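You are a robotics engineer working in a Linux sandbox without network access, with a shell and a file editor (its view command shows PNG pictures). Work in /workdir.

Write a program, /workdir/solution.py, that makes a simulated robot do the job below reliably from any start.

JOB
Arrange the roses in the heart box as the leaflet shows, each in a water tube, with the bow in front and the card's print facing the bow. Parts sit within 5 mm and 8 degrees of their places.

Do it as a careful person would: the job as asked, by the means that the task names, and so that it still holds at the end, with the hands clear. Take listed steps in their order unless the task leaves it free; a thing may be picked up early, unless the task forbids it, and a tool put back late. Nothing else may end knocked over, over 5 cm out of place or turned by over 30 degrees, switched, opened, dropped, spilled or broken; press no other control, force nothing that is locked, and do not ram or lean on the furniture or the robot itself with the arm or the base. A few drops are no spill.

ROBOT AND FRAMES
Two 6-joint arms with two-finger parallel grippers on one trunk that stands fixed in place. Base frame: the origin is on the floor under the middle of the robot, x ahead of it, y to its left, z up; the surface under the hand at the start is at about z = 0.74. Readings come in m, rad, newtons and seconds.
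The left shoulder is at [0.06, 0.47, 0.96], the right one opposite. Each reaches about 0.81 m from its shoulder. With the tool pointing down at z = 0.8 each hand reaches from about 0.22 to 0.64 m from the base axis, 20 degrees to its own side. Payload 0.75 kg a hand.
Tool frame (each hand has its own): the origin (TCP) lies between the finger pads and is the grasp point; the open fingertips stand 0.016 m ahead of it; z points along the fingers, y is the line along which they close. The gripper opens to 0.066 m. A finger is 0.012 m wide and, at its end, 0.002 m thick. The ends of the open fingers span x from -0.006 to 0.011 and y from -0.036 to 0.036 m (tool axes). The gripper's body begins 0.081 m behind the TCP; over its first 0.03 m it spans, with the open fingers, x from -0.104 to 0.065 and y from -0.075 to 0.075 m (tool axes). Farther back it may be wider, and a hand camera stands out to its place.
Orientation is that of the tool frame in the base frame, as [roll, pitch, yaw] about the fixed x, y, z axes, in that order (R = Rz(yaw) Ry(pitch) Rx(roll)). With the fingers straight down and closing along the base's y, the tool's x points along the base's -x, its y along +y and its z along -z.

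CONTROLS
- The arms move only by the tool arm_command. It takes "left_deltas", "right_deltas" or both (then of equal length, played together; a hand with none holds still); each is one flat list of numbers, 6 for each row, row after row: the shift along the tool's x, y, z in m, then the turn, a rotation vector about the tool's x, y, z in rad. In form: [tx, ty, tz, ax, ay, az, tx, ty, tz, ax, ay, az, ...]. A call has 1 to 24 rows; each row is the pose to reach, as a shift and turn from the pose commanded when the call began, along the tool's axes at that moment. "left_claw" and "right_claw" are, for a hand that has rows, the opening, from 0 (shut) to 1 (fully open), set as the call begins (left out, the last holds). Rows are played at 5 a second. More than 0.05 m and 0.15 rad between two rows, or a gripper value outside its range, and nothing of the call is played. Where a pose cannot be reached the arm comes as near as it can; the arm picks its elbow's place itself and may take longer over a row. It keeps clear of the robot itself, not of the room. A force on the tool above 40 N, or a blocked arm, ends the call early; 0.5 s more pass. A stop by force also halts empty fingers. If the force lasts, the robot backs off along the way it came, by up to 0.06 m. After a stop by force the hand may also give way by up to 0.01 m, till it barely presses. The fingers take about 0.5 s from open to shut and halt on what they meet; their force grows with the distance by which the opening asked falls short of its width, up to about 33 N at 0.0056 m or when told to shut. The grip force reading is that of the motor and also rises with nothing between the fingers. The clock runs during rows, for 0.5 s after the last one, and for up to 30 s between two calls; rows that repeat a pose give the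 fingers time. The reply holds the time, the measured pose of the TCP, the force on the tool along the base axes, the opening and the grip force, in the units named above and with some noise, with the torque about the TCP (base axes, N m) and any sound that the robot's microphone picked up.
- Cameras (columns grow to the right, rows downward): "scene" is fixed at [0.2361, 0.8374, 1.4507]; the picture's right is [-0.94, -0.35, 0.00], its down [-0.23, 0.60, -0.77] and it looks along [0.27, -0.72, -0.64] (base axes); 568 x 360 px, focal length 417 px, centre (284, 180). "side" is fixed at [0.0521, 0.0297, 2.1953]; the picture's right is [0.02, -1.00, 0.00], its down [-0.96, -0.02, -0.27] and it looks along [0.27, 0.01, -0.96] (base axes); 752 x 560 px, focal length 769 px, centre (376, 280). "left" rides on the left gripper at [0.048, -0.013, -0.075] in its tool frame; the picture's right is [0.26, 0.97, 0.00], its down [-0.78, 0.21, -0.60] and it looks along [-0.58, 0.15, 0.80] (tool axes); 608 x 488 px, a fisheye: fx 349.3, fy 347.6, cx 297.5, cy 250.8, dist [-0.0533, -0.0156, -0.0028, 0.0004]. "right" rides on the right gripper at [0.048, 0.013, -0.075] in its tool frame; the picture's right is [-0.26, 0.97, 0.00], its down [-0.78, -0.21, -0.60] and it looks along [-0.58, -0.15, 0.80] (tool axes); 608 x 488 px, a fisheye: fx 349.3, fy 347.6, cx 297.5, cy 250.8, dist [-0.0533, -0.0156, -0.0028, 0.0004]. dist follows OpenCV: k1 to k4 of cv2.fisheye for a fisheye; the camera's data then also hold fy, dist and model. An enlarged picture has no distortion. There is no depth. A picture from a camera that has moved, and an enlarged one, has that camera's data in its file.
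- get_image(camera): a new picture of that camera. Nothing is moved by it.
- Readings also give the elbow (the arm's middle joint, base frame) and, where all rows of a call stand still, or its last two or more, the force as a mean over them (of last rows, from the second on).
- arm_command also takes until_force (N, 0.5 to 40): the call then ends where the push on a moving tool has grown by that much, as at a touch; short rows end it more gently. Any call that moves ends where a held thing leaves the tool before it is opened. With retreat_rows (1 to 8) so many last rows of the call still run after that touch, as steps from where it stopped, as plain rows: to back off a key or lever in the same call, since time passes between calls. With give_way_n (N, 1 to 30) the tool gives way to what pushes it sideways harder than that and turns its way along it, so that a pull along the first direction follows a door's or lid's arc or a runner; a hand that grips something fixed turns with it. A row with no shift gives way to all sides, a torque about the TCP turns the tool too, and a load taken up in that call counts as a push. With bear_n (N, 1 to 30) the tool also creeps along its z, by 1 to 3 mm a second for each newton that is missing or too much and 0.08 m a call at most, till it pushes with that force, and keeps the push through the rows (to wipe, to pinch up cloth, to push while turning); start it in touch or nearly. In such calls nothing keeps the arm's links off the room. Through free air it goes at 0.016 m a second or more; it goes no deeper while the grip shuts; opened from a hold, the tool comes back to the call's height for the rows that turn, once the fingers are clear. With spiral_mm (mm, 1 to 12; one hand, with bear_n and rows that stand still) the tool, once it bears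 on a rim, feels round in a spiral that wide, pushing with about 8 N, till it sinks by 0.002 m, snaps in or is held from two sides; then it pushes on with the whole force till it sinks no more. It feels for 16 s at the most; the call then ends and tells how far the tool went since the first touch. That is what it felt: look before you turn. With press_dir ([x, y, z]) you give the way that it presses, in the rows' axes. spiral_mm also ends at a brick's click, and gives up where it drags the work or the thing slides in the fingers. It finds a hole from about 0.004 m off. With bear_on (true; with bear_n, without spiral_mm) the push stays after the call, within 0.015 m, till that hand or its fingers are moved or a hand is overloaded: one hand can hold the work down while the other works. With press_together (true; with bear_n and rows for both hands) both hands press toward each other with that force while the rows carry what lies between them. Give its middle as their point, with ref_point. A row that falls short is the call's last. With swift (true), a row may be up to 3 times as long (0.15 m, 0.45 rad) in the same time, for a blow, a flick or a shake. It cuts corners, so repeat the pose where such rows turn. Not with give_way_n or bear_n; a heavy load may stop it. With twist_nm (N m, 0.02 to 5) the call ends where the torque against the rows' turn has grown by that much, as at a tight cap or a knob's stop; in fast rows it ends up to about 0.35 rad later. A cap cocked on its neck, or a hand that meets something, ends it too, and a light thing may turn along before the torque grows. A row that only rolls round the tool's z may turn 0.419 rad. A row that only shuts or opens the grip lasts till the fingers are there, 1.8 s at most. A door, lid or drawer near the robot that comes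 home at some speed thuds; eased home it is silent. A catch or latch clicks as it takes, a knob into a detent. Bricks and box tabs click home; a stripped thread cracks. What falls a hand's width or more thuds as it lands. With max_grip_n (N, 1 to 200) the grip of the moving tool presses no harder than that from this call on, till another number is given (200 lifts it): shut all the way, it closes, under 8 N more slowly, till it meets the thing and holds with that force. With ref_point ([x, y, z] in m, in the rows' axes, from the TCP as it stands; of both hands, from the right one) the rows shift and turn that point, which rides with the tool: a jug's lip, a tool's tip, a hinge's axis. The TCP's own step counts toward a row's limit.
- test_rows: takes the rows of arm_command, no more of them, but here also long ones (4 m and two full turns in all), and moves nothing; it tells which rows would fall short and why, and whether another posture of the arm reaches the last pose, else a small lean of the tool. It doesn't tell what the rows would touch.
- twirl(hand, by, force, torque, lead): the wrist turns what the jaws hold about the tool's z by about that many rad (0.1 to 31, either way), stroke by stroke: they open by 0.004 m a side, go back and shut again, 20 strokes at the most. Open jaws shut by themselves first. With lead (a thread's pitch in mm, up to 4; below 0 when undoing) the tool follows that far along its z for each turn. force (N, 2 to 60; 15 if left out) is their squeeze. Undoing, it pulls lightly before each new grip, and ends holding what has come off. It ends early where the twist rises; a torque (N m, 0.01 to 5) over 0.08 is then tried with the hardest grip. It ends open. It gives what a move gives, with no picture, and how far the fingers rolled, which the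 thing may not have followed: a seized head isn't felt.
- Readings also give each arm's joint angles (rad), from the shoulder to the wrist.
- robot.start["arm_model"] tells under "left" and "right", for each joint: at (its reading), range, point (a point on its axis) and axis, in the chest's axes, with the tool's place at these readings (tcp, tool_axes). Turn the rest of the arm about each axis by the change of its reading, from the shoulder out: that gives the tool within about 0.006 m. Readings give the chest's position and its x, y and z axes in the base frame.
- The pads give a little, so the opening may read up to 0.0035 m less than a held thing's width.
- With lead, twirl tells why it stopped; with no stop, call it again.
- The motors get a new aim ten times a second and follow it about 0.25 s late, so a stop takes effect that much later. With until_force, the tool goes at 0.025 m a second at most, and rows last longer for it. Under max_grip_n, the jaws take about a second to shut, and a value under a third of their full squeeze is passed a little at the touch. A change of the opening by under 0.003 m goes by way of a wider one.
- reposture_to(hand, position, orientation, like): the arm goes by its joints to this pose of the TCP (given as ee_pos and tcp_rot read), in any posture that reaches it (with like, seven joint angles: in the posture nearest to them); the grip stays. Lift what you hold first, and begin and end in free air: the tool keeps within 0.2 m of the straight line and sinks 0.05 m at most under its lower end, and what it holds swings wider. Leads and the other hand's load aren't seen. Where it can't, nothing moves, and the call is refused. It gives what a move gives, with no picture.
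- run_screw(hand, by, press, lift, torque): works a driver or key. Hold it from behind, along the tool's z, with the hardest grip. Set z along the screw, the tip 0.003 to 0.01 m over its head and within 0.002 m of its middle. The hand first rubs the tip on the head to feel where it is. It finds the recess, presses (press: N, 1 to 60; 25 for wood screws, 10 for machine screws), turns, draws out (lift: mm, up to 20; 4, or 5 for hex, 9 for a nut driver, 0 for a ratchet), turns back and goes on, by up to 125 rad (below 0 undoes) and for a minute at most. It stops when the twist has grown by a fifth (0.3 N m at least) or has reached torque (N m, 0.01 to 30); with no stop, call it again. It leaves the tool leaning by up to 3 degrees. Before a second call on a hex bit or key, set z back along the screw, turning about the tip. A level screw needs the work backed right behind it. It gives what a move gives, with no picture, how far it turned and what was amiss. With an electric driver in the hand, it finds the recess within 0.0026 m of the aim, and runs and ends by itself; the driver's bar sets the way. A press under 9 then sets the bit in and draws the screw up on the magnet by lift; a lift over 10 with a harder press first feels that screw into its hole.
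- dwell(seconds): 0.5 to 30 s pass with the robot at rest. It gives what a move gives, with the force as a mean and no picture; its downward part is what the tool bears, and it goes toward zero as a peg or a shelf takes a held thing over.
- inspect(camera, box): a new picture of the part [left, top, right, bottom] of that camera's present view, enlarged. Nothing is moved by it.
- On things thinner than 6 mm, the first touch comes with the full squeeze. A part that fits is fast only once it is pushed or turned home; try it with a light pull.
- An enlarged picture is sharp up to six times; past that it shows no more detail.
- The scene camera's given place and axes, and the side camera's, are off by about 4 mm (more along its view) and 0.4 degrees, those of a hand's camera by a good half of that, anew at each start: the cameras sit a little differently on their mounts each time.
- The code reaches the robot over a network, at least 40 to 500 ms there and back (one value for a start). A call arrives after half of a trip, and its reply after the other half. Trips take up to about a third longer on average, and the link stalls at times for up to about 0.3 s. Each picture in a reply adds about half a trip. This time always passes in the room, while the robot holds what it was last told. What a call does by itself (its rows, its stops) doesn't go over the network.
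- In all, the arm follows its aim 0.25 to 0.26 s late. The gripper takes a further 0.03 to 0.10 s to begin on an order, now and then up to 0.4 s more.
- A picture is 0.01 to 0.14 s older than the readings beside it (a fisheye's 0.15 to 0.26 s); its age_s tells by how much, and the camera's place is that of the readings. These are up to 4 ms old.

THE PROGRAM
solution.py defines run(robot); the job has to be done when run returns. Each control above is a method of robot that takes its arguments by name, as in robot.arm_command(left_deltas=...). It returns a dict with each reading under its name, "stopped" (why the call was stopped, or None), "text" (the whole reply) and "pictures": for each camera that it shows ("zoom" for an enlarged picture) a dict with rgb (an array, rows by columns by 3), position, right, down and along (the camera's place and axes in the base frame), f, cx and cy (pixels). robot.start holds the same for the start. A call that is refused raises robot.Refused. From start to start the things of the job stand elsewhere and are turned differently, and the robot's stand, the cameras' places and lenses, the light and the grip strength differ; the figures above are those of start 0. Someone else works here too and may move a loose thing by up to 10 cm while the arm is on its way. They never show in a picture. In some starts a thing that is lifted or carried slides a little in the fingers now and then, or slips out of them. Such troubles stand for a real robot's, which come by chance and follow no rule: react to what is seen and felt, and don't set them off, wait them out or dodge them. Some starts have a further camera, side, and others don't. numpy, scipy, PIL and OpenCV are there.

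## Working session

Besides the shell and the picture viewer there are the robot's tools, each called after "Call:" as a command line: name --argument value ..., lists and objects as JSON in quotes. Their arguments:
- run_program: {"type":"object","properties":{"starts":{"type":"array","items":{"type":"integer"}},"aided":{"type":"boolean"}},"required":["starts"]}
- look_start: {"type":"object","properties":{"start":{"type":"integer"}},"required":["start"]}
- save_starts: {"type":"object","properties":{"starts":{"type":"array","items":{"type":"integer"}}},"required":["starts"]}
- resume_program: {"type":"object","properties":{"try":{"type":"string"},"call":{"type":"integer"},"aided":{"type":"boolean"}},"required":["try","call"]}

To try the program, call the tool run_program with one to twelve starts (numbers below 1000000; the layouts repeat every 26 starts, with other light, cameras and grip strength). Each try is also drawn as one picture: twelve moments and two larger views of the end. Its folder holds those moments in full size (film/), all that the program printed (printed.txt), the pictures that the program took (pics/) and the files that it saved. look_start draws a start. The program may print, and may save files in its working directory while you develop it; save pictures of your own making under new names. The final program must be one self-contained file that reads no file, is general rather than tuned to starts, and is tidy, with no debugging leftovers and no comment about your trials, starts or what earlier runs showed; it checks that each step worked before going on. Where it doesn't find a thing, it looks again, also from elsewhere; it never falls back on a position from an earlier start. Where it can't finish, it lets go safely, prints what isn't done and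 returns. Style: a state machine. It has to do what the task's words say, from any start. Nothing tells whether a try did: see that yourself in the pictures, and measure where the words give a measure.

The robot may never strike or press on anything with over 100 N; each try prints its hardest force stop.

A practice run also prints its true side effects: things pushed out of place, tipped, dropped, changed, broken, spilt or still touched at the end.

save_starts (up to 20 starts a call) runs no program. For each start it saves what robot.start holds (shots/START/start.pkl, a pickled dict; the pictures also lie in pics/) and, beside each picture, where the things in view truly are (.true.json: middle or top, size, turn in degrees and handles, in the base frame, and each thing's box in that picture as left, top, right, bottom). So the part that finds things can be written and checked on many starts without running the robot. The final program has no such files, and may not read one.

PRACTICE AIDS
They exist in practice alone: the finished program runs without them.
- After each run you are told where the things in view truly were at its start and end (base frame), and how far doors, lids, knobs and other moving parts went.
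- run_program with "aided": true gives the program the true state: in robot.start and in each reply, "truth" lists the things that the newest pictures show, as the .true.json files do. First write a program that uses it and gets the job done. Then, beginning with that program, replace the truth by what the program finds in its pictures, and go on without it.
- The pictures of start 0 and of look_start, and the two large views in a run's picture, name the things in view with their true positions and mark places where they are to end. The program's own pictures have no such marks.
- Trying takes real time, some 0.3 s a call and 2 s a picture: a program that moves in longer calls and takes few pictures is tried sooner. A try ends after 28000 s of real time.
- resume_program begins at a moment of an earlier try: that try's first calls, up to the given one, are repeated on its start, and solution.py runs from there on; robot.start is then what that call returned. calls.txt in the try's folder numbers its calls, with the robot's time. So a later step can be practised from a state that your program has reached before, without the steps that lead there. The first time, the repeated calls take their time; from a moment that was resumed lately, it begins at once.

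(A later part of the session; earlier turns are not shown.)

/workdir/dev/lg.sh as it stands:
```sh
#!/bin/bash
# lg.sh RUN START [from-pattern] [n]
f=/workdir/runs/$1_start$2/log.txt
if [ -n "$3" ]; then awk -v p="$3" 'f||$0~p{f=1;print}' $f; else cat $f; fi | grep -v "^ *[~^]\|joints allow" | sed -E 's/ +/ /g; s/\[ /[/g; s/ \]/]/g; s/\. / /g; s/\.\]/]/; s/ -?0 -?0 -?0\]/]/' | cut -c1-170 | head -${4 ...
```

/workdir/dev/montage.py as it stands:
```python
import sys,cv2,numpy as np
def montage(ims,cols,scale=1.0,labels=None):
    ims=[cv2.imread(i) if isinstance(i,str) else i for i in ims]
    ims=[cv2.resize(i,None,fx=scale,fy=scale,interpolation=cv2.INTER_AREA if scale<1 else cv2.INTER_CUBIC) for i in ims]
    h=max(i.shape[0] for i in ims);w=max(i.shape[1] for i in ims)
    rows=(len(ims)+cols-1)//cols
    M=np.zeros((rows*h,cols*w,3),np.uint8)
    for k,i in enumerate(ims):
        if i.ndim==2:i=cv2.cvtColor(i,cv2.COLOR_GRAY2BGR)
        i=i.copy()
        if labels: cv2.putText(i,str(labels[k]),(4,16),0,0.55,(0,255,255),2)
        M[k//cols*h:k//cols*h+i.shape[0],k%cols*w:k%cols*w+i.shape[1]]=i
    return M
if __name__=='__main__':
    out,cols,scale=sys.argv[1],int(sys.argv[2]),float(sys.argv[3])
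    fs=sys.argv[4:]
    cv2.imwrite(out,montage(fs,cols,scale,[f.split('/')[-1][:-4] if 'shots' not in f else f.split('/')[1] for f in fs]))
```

Call:
run_program --starts '[0,2,8,19]' --aided true

```text
start 0: the program ran to its end; ended at 374 s after 246 calls; force stops 0; side effects: none; picture: runs/014_start0/film.png
truly, at the start (base frame, m): heart box middle [0.541, 0.025, 0.783], turned -86.0 degrees; tube insert middle [0.587, 0.368, 0.765], turned -77.0 degrees; capped water tube middle [0.328, 0.103, 0.785], turned -86.0 degrees; short red rose middle [0.54, -0.278, 0.81], turned -101.0 degrees; capped water tube middle [0.331, 0.055, 0.785], turned -86.0 degrees; short pink rose middle [0.476, -0.186, 0.81], turned -54.0 degrees; capped water tube middle [0.334, 0.008, 0.785], turned -86.0 degrees; short pink rose middle [0.618, -0.294, 0.81], turned -7.0 degrees; capped water tube middle [0.337, -0.04, 0.785], turned -86.0 degrees; short white rose middle [0.447, -0.342, 0.81], turned 40.0 degrees; capped water tube middle [0.376, 0.107, 0.785], turned -86.0 degrees; short red rose middle [0.526, -0.357, 0.81], turned 87.0 degrees; capped water tube middle [0.379, 0.059, 0.785], turned -86.0 degrees; short red rose middle [0.463, -0.263, 0.81], turned 134.0 degrees; capped water tube middle [0.382, 0.011, 0.785], turned -86.0 degrees; short red rose middle [0.604, -0.373, 0.81], turned -179.0 degrees
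truly, at the end (base frame, m): heart box middle [0.523, 0.347, 0.783], turned -90.0 degrees; tube insert middle [0.523, 0.345, 0.769], turned -90.0 degrees; capped water tube middle [0.599, 0.306, 0.784], turned -45.0 degrees; short red rose middle [0.54, -0.278, 0.81], turned -101.0 degrees; capped water tube middle [0.599, 0.384, 0.784], turned -45.0 degrees; short pink rose middle [0.476, -0.186, 0.81], turned -54.0 degrees; capped water tube middle [0.56, 0.267, 0.784], turned -49.0 degrees; short pink rose middle [0.618, -0.294, 0.81], turned -7.0 degrees; capped water tube middle [0.56, 0.423, 0.784], turned -45.0 degrees; short white rose middle [0.447, -0.342, 0.81], turned 40.0 degrees; capped water tube middle [0.56, 0.345, 0.784], turned -56.0 degrees; short red rose middle [0.526, -0.357, 0.81], turned 87.0 degrees; capped water tube middle [0.521, 0.306, 0.784], turned -50.0 degrees; short red rose middle [0.463, -0.263, 0.81], turned 134.0 degrees; capped water tube middle [0.521, 0.384, 0.784], turned -45.0 degrees; short red rose middle [0.604, -0.373, 0.81], turned -179.0 degrees

start 2: the program ran to its end; ended at 166 s after 121 calls; force stops 0; side effects: heart insert is still touched; heart tube is still touched; heart tube does not stay where it was left; picture: runs/014_start2/film.png
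truly, at the start (base frame, m): heart box middle [0.501, 0.163, 0.783], turned -106.0 degrees; tube insert middle [0.513, 0.523, 0.765], turned -177.0 degrees; capped water tube middle [0.255, 0.189, 0.785], turned -88.0 degrees; short red rose middle [0.51, -0.138, 0.81], turned -64.0 degrees; capped water tube middle [0.257, 0.141, 0.785], turned -88.0 degrees; short pink rose middle [0.403, -0.104, 0.81], turned -17.0 degrees; capped water tube middle [0.258, 0.093, 0.785], turned -88.0 degrees; short pink rose middle [0.582, -0.104, 0.81], turned 30.0 degrees; capped water tube middle [0.259, 0.045, 0.785], turned -88.0 degrees; short white rose middle [0.475, -0.245, 0.81], turned 77.0 degrees; capped water tube middle [0.303, 0.19, 0.785], turned -88.0 degrees; short red rose middle [0.547, -0.209, 0.81], turned 124.0 degrees; capped water tube middle [0.305, 0.142, 0.785], turned -88.0 degrees; short red rose middle [0.439, -0.173, 0.81], turned 172.0 degrees; capped water tube middle [0.306, 0.094, 0.785], turned -88.0 degrees; short red rose middle [0.618, -0.175, 0.81], turned -142.0 degrees
truly, at the end (base frame, m): heart box middle [0.504, 0.193, 0.783], turned -86.0 degrees; tube insert middle [0.477, 0.203, 0.876], turned -86.0 degrees; capped water tube middle [0.552, 0.173, 0.847], turned -81.0 degrees; short red rose middle [0.51, -0.138, 0.81], turned -64.0 degrees; capped water tube middle [0.256, 0.141, 0.785], turned -88.0 degrees; short pink rose middle [0.403, -0.104, 0.81], turned -17.0 degrees; capped water tube middle [0.258, 0.093, 0.785], turned -88.0 degrees; short pink rose middle [0.582, -0.104, 0.81], turned 30.0 degrees; capped water tube middle [0.259, 0.045, 0.785], turned -88.0 degrees; short white rose middle [0.475, -0.245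, 0.81], turned 77.0 degrees; capped water tube middle [0.303, 0.19, 0.785], turned -88.0 degrees; short red rose middle [0.547, -0.209, 0.81], turned 124.0 degrees; capped water tube middle [0.304, 0.142, 0.785], turned -88.0 degrees; short red rose middle [0.439, -0.173, 0.81], turned 172.0 degrees; capped water tube middle [0.306, 0.094, 0.785], turned -88.0 degrees; short red rose middle [0.618, -0.175, 0.81], turned -142.0 degrees

start 8: the program ran to its end; ended at 637 s after 428 calls; force stops 0; side effects: heart rose is still touched; picture: runs/014_start8/film.png
truly, at the start (base frame, m): heart box middle [0.544, 0.18, 0.783], turned -90.0 degrees; tube insert middle [0.57, 0.441, 0.765], turned -80.0 degrees; capped water tube middle [0.338, 0.248, 0.785], turned -86.0 degrees; short red rose middle [0.577, -0.068, 0.81], turned -83.0 degrees; capped water tube middle [0.341, 0.2, 0.785], turned -86.0 degrees; short pink rose middle [0.487, 0.0, 0.81], turned -36.0 degrees; capped water tube middle [0.345, 0.152, 0.785], turned -86.0 degrees; short pink rose middle [0.656, -0.059, 0.81], turned 11.0 degrees; capped water tube middle [0.348, 0.104, 0.785], turned -86.0 degrees; short white rose middle [0.508, -0.157, 0.81], turned 58.0 degrees; capped water tube middle [0.386, 0.251, 0.785], turned -86.0 degrees; short red rose middle [0.588, -0.147, 0.81], turned 105.0 degrees; capped water tube middle [0.389, 0.204, 0.785], turned -86.0 degrees; short red rose middle [0.498, -0.078, 0.81], turned 152.0 degrees; capped water tube middle [0.393, 0.156, 0.785], turned -86.0 degrees; short red rose middle [0.667, -0.138, 0.81], turned -161.0 degrees
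truly, at the end (base frame, m): heart box middle [0.539, 0.394, 0.783], turned -90.0 degrees; tube insert middle [0.541, 0.394, 0.769], turned -90.0 degrees; capped water tube middle [0.617, 0.355, 0.784], turned -45.0 degrees; short red rose middle [0.577, -0.068, 0.81], turned -83.0 degrees; capped water tube middle [0.617, 0.432, 0.784], turned -46.0 degrees; short pink rose middle [0.113, 0.01, 0.202], turned -75.0 degrees; capped water tube middle [0.578, 0.316, 0.784], turned -46.0 degrees; short pink rose middle [0.657, -0.059, 0.81], turned 11.0 degrees; capped water tube middle [0.578, 0.472, 0.784], turned -45.0 degrees; short white rose middle [0.578, 0.394, 0.815], turned 142.0 degrees; capped water tube middle [0.578, 0.394, 0.784], turned -45.0 degrees; short red rose middle [0.588, -0.147, 0.81], turned 105.0 degrees; capped water tube middle [0.539, 0.355, 0.784], turned -45.0 degrees; short red rose middle [0.497, -0.079, 0.81], turned 153.0 degrees; capped water tube middle [0.539, 0.433, 0.784], turned -46.0 degrees; short red rose middle [0.666, -0.137, 0.81], turned -161.0 degrees

start 19: the program ran to its end; ended at 220 s after 154 calls; force stops 0; side effects: heart tube is still touched; picture: runs/014_start19/film.png
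truly, at the start (base frame, m): heart box middle [0.489, -0.011, 0.783], turned -90.0 degrees; tube insert middle [0.444, 0.264, 0.765], turned -67.0 degrees; capped water tube middle [0.213, 0.051, 0.785], turned -83.0 degrees; short red rose middle [0.455, -0.291, 0.81], turned -110.0 degrees; capped water tube middle [0.219, 0.003, 0.785], turned -83.0 degrees; short pink rose middle [0.407, -0.19, 0.81], turned -63.0 degrees; capped water tube middle [0.224, -0.045, 0.785], turned -83.0 degrees; short pink rose middle [0.53, -0.319, 0.81], turned -16.0 degrees; capped water tube middle [0.23, -0.092, 0.785], turned -83.0 degrees; short white rose middle [0.354, -0.339, 0.81], turned 31.0 degrees; capped water tube middle [0.261, 0.056, 0.785], turned -83.0 degrees; short red rose middle [0.429, -0.366, 0.81], turned 78.0 degrees; capped water tube middle [0.267, 0.008, 0.785], turned -83.0 degrees; short red rose middle [0.381, -0.264, 0.81], turned 125.0 degrees; capped water tube middle [0.272, -0.039, 0.785], turned -83.0 degrees; short red rose middle [0.503, -0.395, 0.81], turned 172.0 degrees
truly, at the end (base frame, m): heart box middle [0.415, 0.108, 0.783], turned -94.0 degrees; tube insert middle [0.417, 0.107, 0.769], turned -94.0 degrees; capped water tube middle [0.49, 0.063, 0.784], turned -49.0 degrees; short red rose middle [0.455, -0.291, 0.81], turned -110.0 degrees; capped water tube middle [0.495, 0.141, 0.784], turned -49.0 degrees; short pink rose middle [0.407, -0.19, 0.81], turned -63.0 degrees; capped water tube middle [0.442, 0.049, 0.847], turned -57.0 degrees; short pink rose middle [0.53, -0.319, 0.81], turned -16.0 degrees; capped water tube middle [0.23, -0.092, 0.785], turned -83.0 degrees; short white rose middle [0.354, -0.339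, 0.81], turned 31.0 degrees; capped water tube middle [0.261, 0.056, 0.785], turned -83.0 degrees; short red rose middle [0.429, -0.366, 0.81], turned 78.0 degrees; capped water tube middle [0.267, 0.009, 0.785], turned -84.0 degrees; short red rose middle [0.381, -0.264, 0.81], turned 125.0 degrees; capped water tube middle [0.272, -0.039, 0.785], turned -84.0 degrees; short red rose middle [0.503, -0.395, 0.81], turned 172.0 degrees
```

```bash
cd /workdir; dev/lg.sh 014 0 "STATE take_holder" 26 | grep -v travel; echo; dev/lg.sh 014 2 "STATE take_insert" 40 | grep -v "travel\|recognise ins"; echo; dev/lg.sh 014 8 "STATE take_holder" 100 | grep -v "travel\|TRUTH capped\|TRUTH short red" | head -70
```

```text
STATE take_holder t=334 call 222 cpu 15
 fit#88 recognise pick block sup 0.86 n 85 [-0.2 0.6 1.9 0 0 1.4]
 fit#89 examine sup 0.53 n 197 [0.4 -1.6 -0 0 0 0.8]
 TROUBLE the card holder is not where it should be
STATE take_holder t=340 call 226 cpu 15
 fit#90 recognise pick block sup 0.86 n 84 [-2.4 0.9 1.9 0 0 1.3]
 fit#91 examine sup 0.54 n 197 [-0.3 -0.9 -0.1 0 0 0.7]
 TROUBLE the card holder is not where it should be
STATE take_holder t=347 call 230 cpu 16
 fit#92 recognise pick block sup 0.79 n 84 [0.1 -0.1 1.3 0 0 1.3]
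 fit#93 examine sup 0.54 n 196 [-0.1 -0.8 -0 0 0 0.7]
 TROUBLE the card holder is not where it should be
STATE take_holder t=354 call 234 cpu 16
 fit#94 recognise pick block sup 0.79 n 84 [-2.6 0.6 2.2 0 0 1.1]
 fit#95 examine sup 0.54 n 197 [-0.1 -0.4 -0.1 0 0 1.2]
 TROUBLE the card holder is not where it should be
STATE take_holder t=361 call 238 cpu 16
 fit#96 recognise pick block sup 0.75 n 84 [-0.3 1 1.3 0 0 1.1]
 fit#97 examine sup 0.53 n 197 [-0.2 -1.3 -0.1 0 0 1.1]
 TROUBLE the card holder is not where it should be
STATE take_holder t=367 call 242 cpu 17
 fit#98 recognise pick block sup 0.79 n 84 [-2.6 0.6 1 0 0 1]
 fit#99 examine sup 0.55 n 197 [-0.1 -0.9 -0.1 0 0 1.3]
 TROUBLE the card holder is not where it should be
END t=374

STATE take_insert t=68 call 51 cpu 8
 fit#44 recognise pick block sup 0.76 n 80 [-1.8 2 3 0 0 1.4]
 fit#45 recognise box sup 0.74 n 128 [-2.6 -1.9 0 0 0 0.4]
 fit#50 take_insert sup 0.96 n 168 [0.7 0.9 0.4 0 0 0.1]
 settle [0.7 -0.2 0.9 -0.2 -0.1 -0.1]
 grip 22.9
 move left take [-4.6 -0.3 -10.7 -0.2 1.4 0.2] gap 22.9
 move left take_insert [-1.3 -0.4 -10.4 -0.1 1.5 -0.3] gap 22.9
STATE lay_insert t=88 call 64 cpu 9
 fit#51 lay_insert sup 0.97 n 76 [0.3 0.7 -0.1 0.3 0 -0.3]
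 move left lay_insert [1.9 1.1 0.5 0 -0.2 0.4] gap 22.9
 move left bring [0.6 2.3 -7.7 0.5 0.5 0.1] gap 22.9
 move left bring [0.4 1.8 -0.6 -0 -0.1 0.1] gap 22.9
 move left let_go [-0.4 1.6 -8.3 0.4 0.5 -0.1] gap 42.0
 fit#52 recognise box sup 0.69 n 163 [-1.9 4.8 3.2 0 0 -0.7]
 fit#53 check_insert sup 0.99 n 121 [4.2 1.3 0.3 0.2 0.2 0.2]
STATE take_tube t=111 call 75 cpu 10
 fit#54 examine sup 0.86 n 125 [1 0.2 0.1]
 settle [0.6 0.3 0.6 -0.1 -0.2 0.4]
 grip 16.2
 move left take [1.2 1 -0.8 0.2 0.1 -0] gap 16.2
STATE set_tube t=122 call 83 cpu 10
 fit#55 sight sup 0.68 n 98 [-7.5 -0.9 7 -0.9 -3.7 -0.1]
 fit#56 sight sup 0.92 n 38 [-0.1 -0.5 0]
 fit#57 sight sup 0.92 n 98 [-3.3 -0.7 3.3 0.3 -2.6 0]
 fit#58 sight sup 1.00 n 27 [0.3 0.1 0]
 move left g [-0.7 1.1 -5.7 0.4 0.3 0.2] gap 16.2
 move left g [-1 0.2 -4.1 -0.2 0.8 -0.2] gap 16.2
 settle [-0.4 0.5 -3.3 0.1 -0 0.2]
 move left bring [-0.7 -0.8 7.2 -0.4 -0.3 -0.2] gap 16.2
 fit#59 sight sup 0.79 n 99 [-2.1 -0.4 1.3 0.8 -2.4 0]
 fit#60 sight sup 0.67 n 15 [8.4 3.3 0]
 move left bring [-0.4 -2.3 3.4 -0.6 -0 -0.2] gap 16.2
 fit#61 sight sup 0.80 n 97 [0.7 -0 -1.1 0.3 2.5 -0]

STATE take_holder t=360 call 255 cpu 15
 fit#95 recognise pick block sup 0.82 n 80 [-3 -0.3 2.7 0 0 -0.7]
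 fit#96 examine sup 0.63 n 197 [1.3 -0.1 0.1 0 0 -0.1]
 settle [-0.1 0.2 -0.7 -0.1 0.1 0]
 grip 27.3
 move left take [0.1 0.3 0.2 -0.1 -0.3 -0] gap 27.3
STATE set_holder t=375 call 266 cpu 16
 fit#97 sight sup 0.81 n 187 [1.4 0.3 -1 0.4 0.3 0.4]
 fit#98 sight sup 0.88 n 51 [1.7 -1.6 0]
 settle [0.2 0.7 0.5 0.3 -0 0.2]
 move left bring [0.2 -0.2 -1.2 0.1 0.3 -0.2] gap 27.3
 move left bring [0.3 -0.2 0.1 -0 0.2 -0.2] gap 27.3
 move left let_go [0.8 -1.7 -4.6 -0 0.6 -0.2] gap 38.4
 fit#99 examine sup 0.87 n 172 [-1.8 -0.9 4 0 0 -0.7]
 TRUTH heart box [0.539, 0.394, 0.783] -90.0 0 [0.74, 0.826]
 TRUTH tube insert [0.541, 0.395, 0.769] -91.0 0 [0.744, 0.794]
 TRUTH short pink rose [0.487, 0.0, 0.81] -36.0 1 [0.748, 0.872]
 TRUTH short pink rose [0.656, -0.059, 0.81] 11.0 1 [0.748, 0.872]
 TRUTH short white rose [0.508, -0.157, 0.81] 58.0 1 [0.747, 0.872]
STATE take_rose t=386 call 275 cpu 16
 fit#100 recognise rose rack sup 0.97 n 87 [0.2 1.1 1.6 0 0 0.2]
 fit#101 bloom white sup 0.00 n 0 [0 0 0]
 settle [0.6 0.6 -0.3 0 -0.2 -0.1]
 grip 46.4
 move right take [0.9 1.6 -2.9 -0.2 -0.1 0.3] gap 45.8
STATE pass_rose t=406 call 287 cpu 16
 fit#102 sight sup 0.96 n 121 [2.4 0.4 -0.1 -2 -4.6 -0]
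 fit#103 sight sup 0.70 n 40 [-2.1 -0.8 0]
 move right bring [-5 -8.1 -4 0.1 0 0.6] gap 45.8
 fit#104 sight sup 0.88 n 140 [1.7 -0.4 -0.5 0.4 1.7 0]
 fit#105 sight sup 0.76 n 29 [1.2 2.1 0]
 move right bring [-5.5 -8.9 -14.7 -1.1 0.3 0.2] gap 45.8
 fit#106 sight sup 0.95 n 142 [1.3 -0.1 -0.4 0.1 0.4 0]
 fit#107 sight sup 0.73 n 30 [-0.4 -0.4 0]
 move right bring [-2.6 -7.2 -7.1 -0.6 0.1 0.4] gap 45.8
 fit#108 sight sup 0.88 n 142 [0.5 -0.4 -0 0.1 0.3 -0]
 fit#109 sight sup 0.77 n 31 [-0.5 -0.6 0]
 move right bring [-3.3 -6.5 -9.4 -1.2 0.6 0.8] gap 45.8
 fit#110 sight sup 0.91 n 136 [-0.4 0.1 0.1 -0 -0.7 -0]
 fit#111 sight sup 0.74 n 31 [0.4 0.7 0]
 move right bring [-4.5 -8.1 -14.6 -0.9 0.5 0.4] gap 45.8
 fit#112 sight sup 0.87 n 136 [-0 0.1 -0.2 -0 0.1 -0]
 fit#113 sight sup 0.86 n 28 [0 -0.2 0]
 move right bring [-0.9 -7.4 -1.2 -0.1 -0.3 0.6] gap 45.8
 TROUBLE the rose does not go in
STATE pass_rose t=421 call 300 cpu 17
 fit#114 sight sup 0.96 n 143 [1.5 -0.5 -0.4 0.3 0.9 0]
 fit#115 sight sup 0.73 n 40 [-1.9 -0.6 0]
 move right bring [-1.8 -7 -6.6 -1 0.3 -0] gap 45.8
 fit#116 sight sup 0.97 n 143 [0.2 0.2 0.2]
 fit#117 sight sup 0.71 n 34 [0.4 1.4 0]
 move right bring [-2.8 -8.8 -9.6 -1.3 0.6 0.5] gap 45.8
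 fit#118 sight sup 0.95 n 145 [0.1 0.2 0.2 0 0.2 0]
 fit#119 sight sup 0.79 n 33 [-0.4 -0.1 0]
 move right bring [-4.2 -9.7 -15.5 -2.1 0.8 0.3] gap 45.8
 fit#120 sight sup 0.94 n 145 [0.1 -0.5 0.3 0.1 0.1 0]
 fit#121 sight sup 0.80 n 40 [-0 -0.6 0]
 move right bring [-3.6 -8.5 -16.2 -2.2 0.9 0.6] gap 45.8
 fit#122 sight sup 0.91 n 146 [0.4 -0.1 0 0 0.7 -0]
 fit#123 sight sup 0.90 n 40 [-0.1 0.4 0]
 move right bring [-1.1 -9.1 -17.2 -2.7 0.9 0.2] gap 45.8
 fit#124 sight sup 0.88 n 147 [0.8 -0.1 -0.3 -0 0.7 0]
 fit#125 sight sup 0.98 n 40 [-0.5 -0.2 0]
 move right bring [-4.7 -11.3 -21.5 -4.5 1.9 0.4] gap 45.8
 TROUBLE the rose does not go in
STATE pass_rose t=435 call 313 cpu 18
 fit#126 sight sup 0.86 n 147 [1.2 -0.3 -0.6 0.2 0.1 -0]
 fit#127 sight sup 0.77 n 40 [-1.7 -0.5 0]
 move right bring [-3.6 -8.9 -1.4 -2.7 1.1 0.1] gap 45.8
 fit#128 sight sup 0.86 n 147 [0.4 -0.1 -0.2]
```

```bash
cd /workdir; grep -h zero runs/014_start*/log.txt runs/011_start2/log.txt; dev/lg.sh 014 8 "STATE take_over_rose" 200 | grep -v "travel\|TRUTH capped\|TRUTH short red" | head -48; echo; dev/lg.sh 014 19 "STATE take_tube" 60 | grep -v travel | head -48
```

```text
  zero [array([ 0.1, -0.2,  0.4, -0.2,  0.3, -2.8]), array([-1.3, -0.3,  0.2,  4.2,  0.8, -0.2])] rms [0.6 0.3 1.1 0.6 1.6 0.3] 9
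  zero [array([-0.1,  0.2,  0.1,  0.8,  0.3,  1.5]), array([ 0.6,  0. ,  0.2, -1.1,  0. , -0.3])] rms [0.7 0.4 1.3 0.8 1.1 0.3] 7
  zero [array([ 0.3, -0. ,  0. , -0.5,  1.4, -0.9]), array([-0.3, -0.2,  0.1,  2.8, -0.5, -1.8])] rms [0.5 0.5 1.  0.5 1.4 0.6] 9
  zero [array([ 0.4,  0.2, -0.3, -2.5,  0.3,  3.1]), array([-1.5, -0.3,  0.2,  2.9,  3. , -1.6])] rms [0.6 0.5 1.2 0.6 1.9 0.3] 8
  zero [array([ 0.5, -0.1,  0.2, -0.5,  1. , -0.7]), array([-0.3,  0. , -0.4,  2.6, -0.4, -1.8])] rms [0.2 0.4 0.6 0.9 2.7 0.3] 10
STATE take_over_rose t=466 call 335 cpu 19
 fit#136 take_over_rose sup 0.91 n 126 [-1.8 0.7 0 -0 0.2 19.1]
 settle [-0 0.6 -0.3 0.5 0 -0]
 grip 42.4
 move left take [0.7 2.5 -5.8 0.8 0.1 0] gap 42.4
STATE set_rose t=482 call 345 cpu 19
 fit#137 sight sup 0.83 n 144 [2 -1.4 0.2 1.3 0.2 0]
 fit#138 sight sup 1.00 n 51 [2.7 -0.3 0]
 move left bring [-0.3 -4.8 0.2 -0.8 0.2 -0.4] gap 42.0
 settle [-0.2 0.7 -0.6 0.2 0.2 0]
 move left bring [0.6 -0.1 1.9 -0.2 -0.2 0.3] gap 42.0
 move left bring [-0.5 0.2 2.5 0.1 -0.1 0.1] gap 41.8
 fit#139 bloom white sup 0.00 n 0 [0 0 0]
 TRUTH short pink rose [0.487, 0.0, 0.81] -36.0 1 [0.748, 0.872]
 TRUTH short pink rose [0.656, -0.059, 0.81] 11.0 1 [0.748, 0.872]
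 TRUTH short white rose [0.578, 0.394, 0.815] 142.0 1 [0.753, 0.877]
STATE take_rose t=499 call 357 cpu 19
 fit#140 recognise rose rack sup 0.96 n 88 [0.2 0.4 1.5 0 0 0.4]
 fit#141 bloom pink sup 0.00 n 0 [0 0 0]
 move right take [-2.4 -5.5 -22.1 -3.1 2.2 1.1] gap 65.9
 move right g [-2.5 -5.4 -13.1 -2.3 1.7 0.7] gap 65.9
 move right g [-2.7 -5.5 -12.1 -2.4 1.9 0.4] gap 65.9
 move right g [-2.6 -3.9 -7.5 -1.7 1.3 -0.2] gap 65.9
 move right g [-2.8 -3.6 -5.1 -1.4 1.2 -0.1] gap 65.9
 move right g [-3.3 -3.9 -3.1 -1.1 1.1 -0.1] gap 65.9
 settle [-3.3 -3.9 -3.1 -1.1 1.1 -0.1]
 grip 44.5
 move right take [10.1 10.8 30.9 3.1 -2.8 -0] gap 44.5
STATE pass_rose t=521 call 370 cpu 19
 fit#142 sight sup 0.94 n 147 [-0.6 0.2 0.2 -3.4 2.1 -0]
 fit#143 sight sup 0.77 n 40 [-1.8 -0.9 0]
 move right bring [-0.7 -3.4 -4.8 -0.9 0.2 0.2] gap 44.5
 fit#144 sight sup 0.86 n 146 [-0.8 -0.2 0.3 0.1 -0.6 0]
 fit#145 sight sup 0.71 n 33 [0 0.9 0]
 fit#146 sight sup 0.96 n 148 [0.8 -0.5 -0.1 0.3 1.7 -0]
 fit#147 sight sup 0.88 n 32 [-0.4 -0.2 0]
 move right bring [-3.1 -2.4 -2.7 -0.5 0.3 -0.1] gap 44.5
 move right g [6.2 7.5 5.4 1.8 -0.9 -0.1] gap 44.5
 move right g [0.3 -4.2 -2.9 -1.1 0.4 -0.3] gap 44.5
 move right g [3.7 9.6 9 2.3 -0.8 0] gap 44.5
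 settle [-1.2 -2.3 -2 -0.6 0.1 -0.2]
 move right bring [7.3 -2.1 1.1 0.2 -0.7 -0.6] gap 43.5
 move right bring [8.5 -1.4 16.4 0.6 -1.1 -0.4] gap 43.0
 TEXT 541.2 heard: thud, thud, thud
 TRUTH short pink rose [0.113, 0.01, 0.202] -75.0 180 [0.14, 0.263]
 TRUTH short pink rose [0.657, -0.059, 0.81] 11.0 0 [0.748, 0.872]
 TRUTH short white rose [0.578, 0.394, 0.815] 142.0 1 [0.753, 0.877]
[319.7 91.2 802.1 43.4 7 -156.3]

STATE take_tube t=116 call 75 cpu 11
 fit#59 examine sup 0.74 n 126 [0.5 -0.6 0.3]
 settle [1.9 1.8 -0.3 0.4 -0.5 -0]
 grip 17.5
 move left take [0.4 -1.2 2.3 0.2 0.2 0.1] gap 17.5
STATE set_tube t=130 call 85 cpu 11
 fit#60 sight sup 0.80 n 109 [-4.2 -0.7 3.8 -3.1 2.9 0.2]
 fit#61 sight sup 1.00 n 29 [-0.6 1.4 0]
 move left bring [-0.5 0.5 -5.9 0.3 0.4 -0.5] gap 17.5
 fit#62 sight sup 0.90 n 104 [-2.8 -0.9 1.9 1.5 -5.8 -0]
 fit#63 sight sup 0.98 n 40 [0.1 -0.1 0]
 move left bring [-2.8 -3.4 4.8 -1.2 0.4 -0.8] gap 17.5
 settle [0.7 0.5 0.3 -0.1 -0.1 0.1]
 move left bring [0.6 -0.1 1 -0.1 -0.2 0.2] gap 17.5
 move left bring [1.7 -0.6 7.5 -0.8 -0.2 -0.3] gap 17.5
 fit#64 examine sup 0.88 n 100 [0.6 1.1 3.1]
STATE take_tube t=145 call 97 cpu 11
 fit#65 examine sup 0.72 n 126 [0.9 -0 0.3]
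 settle [0.9 0.3 -0.6 -0 -0 0.1]
 grip 17.5
 move left take [1.4 0.4 -0.8 0.4 -0.1 0.3] gap 17.5
STATE set_tube t=154 call 102 cpu 12
 fit#66 sight sup 0.83 n 107 [-4.1 -0.6 3.8 -2.6 3.1 0.2]
 fit#67 sight sup 0.87 n 29 [1.1 2.1 0]
 fit#68 sight sup 0.95 n 105 [-2 -0.7 0.9 1.3 -5.2 0]
 fit#69 sight sup 0.89 n 40 [-0.5 -0.1 0]
 fit#70 sight sup 0.89 n 103 [-1.8 -0.6 1.8 0.7 -2.2 0]
 fit#71 sight sup 0.83 n 31 [0.4 0.1 0]
 settle [-1.4 1 -2.6 0.3 0.5 -0.3]
 move left bring [-0 0.4 -1.9 0 0.2 0.2] gap 17.2
 move left bring [0.3 0.2 1.3 -0 -0.2 -0.1] gap 17.2
 fit#72 examine sup 0.86 n 97 [1.4 0.8 2.5]
STATE take_tube t=174 call 119 cpu 12
 fit#73 examine sup 0.69 n 126 [1 0.6 0.4]
 settle [0.9 0.3 -0.3 -0.1 -0 0.2]
 grip 17.5
 move left take [0.5 0.4 -1.3 0.1 -0 -0.2] gap 17.5
STATE set_tube t=188 call 129 cpu 12
 fit#74 sight sup 0.91 n 105 [-5.1 -0.6 5 -1 -2.1 0]
 fit#75 sight sup 1.00 n 40 [2.9 3.5 0]
 fit#76 sight sup 0.98 n 104 [-1.5 -0.7 1.6 0.4 -1.3 -0]
 fit#77 sight sup 1.00 n 31 [-0.4 -0.3 0]
 move left bring [-2 -4.4 2.5 -1.1 0.3 0] gap 17.5
 move left g [0.1 -2 3.8 -0.8 -0 0.2] gap 17.5
 settle [-0.9 0.7 -2.3 0 0.4 -0.5]
 move left bring [1.1 -1.2 7.8 -0.4 -0.2 0] gap 17.2
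 fit#78 sight sup 0.95 n 104 [0.1 -0.5 -0.5 0.1 1.4 0]
 fit#79 sight sup 0.77 n 13 [9.1 2.4 0]
```

```bash
cd /workdir; grep -h " grip " runs/014_start[08]/log.txt | tr -d '\n'; python3 dev/fits.py 014_2:54,55,57 014_19:59,60,62 014_0:89 014_8:102,103,136,137,138 -w -s 400 -c 4
```

```text
    grip 23.0    grip 19.0    grip 19.0    grip 19.3    grip 19.2    grip 18.6    grip 18.9    grip 19.0    grip 19.0    grip 23.1    grip 18.1    grip 18.1    grip 17.6    grip 18.9    grip 17.8    grip 18.1    grip 18.1    grip 18.3    grip 27.3    grip 46.4    grip 42.4    grip 44.5    grip 0.0    grip 0.0    grip 0.0    grip 0.0
```

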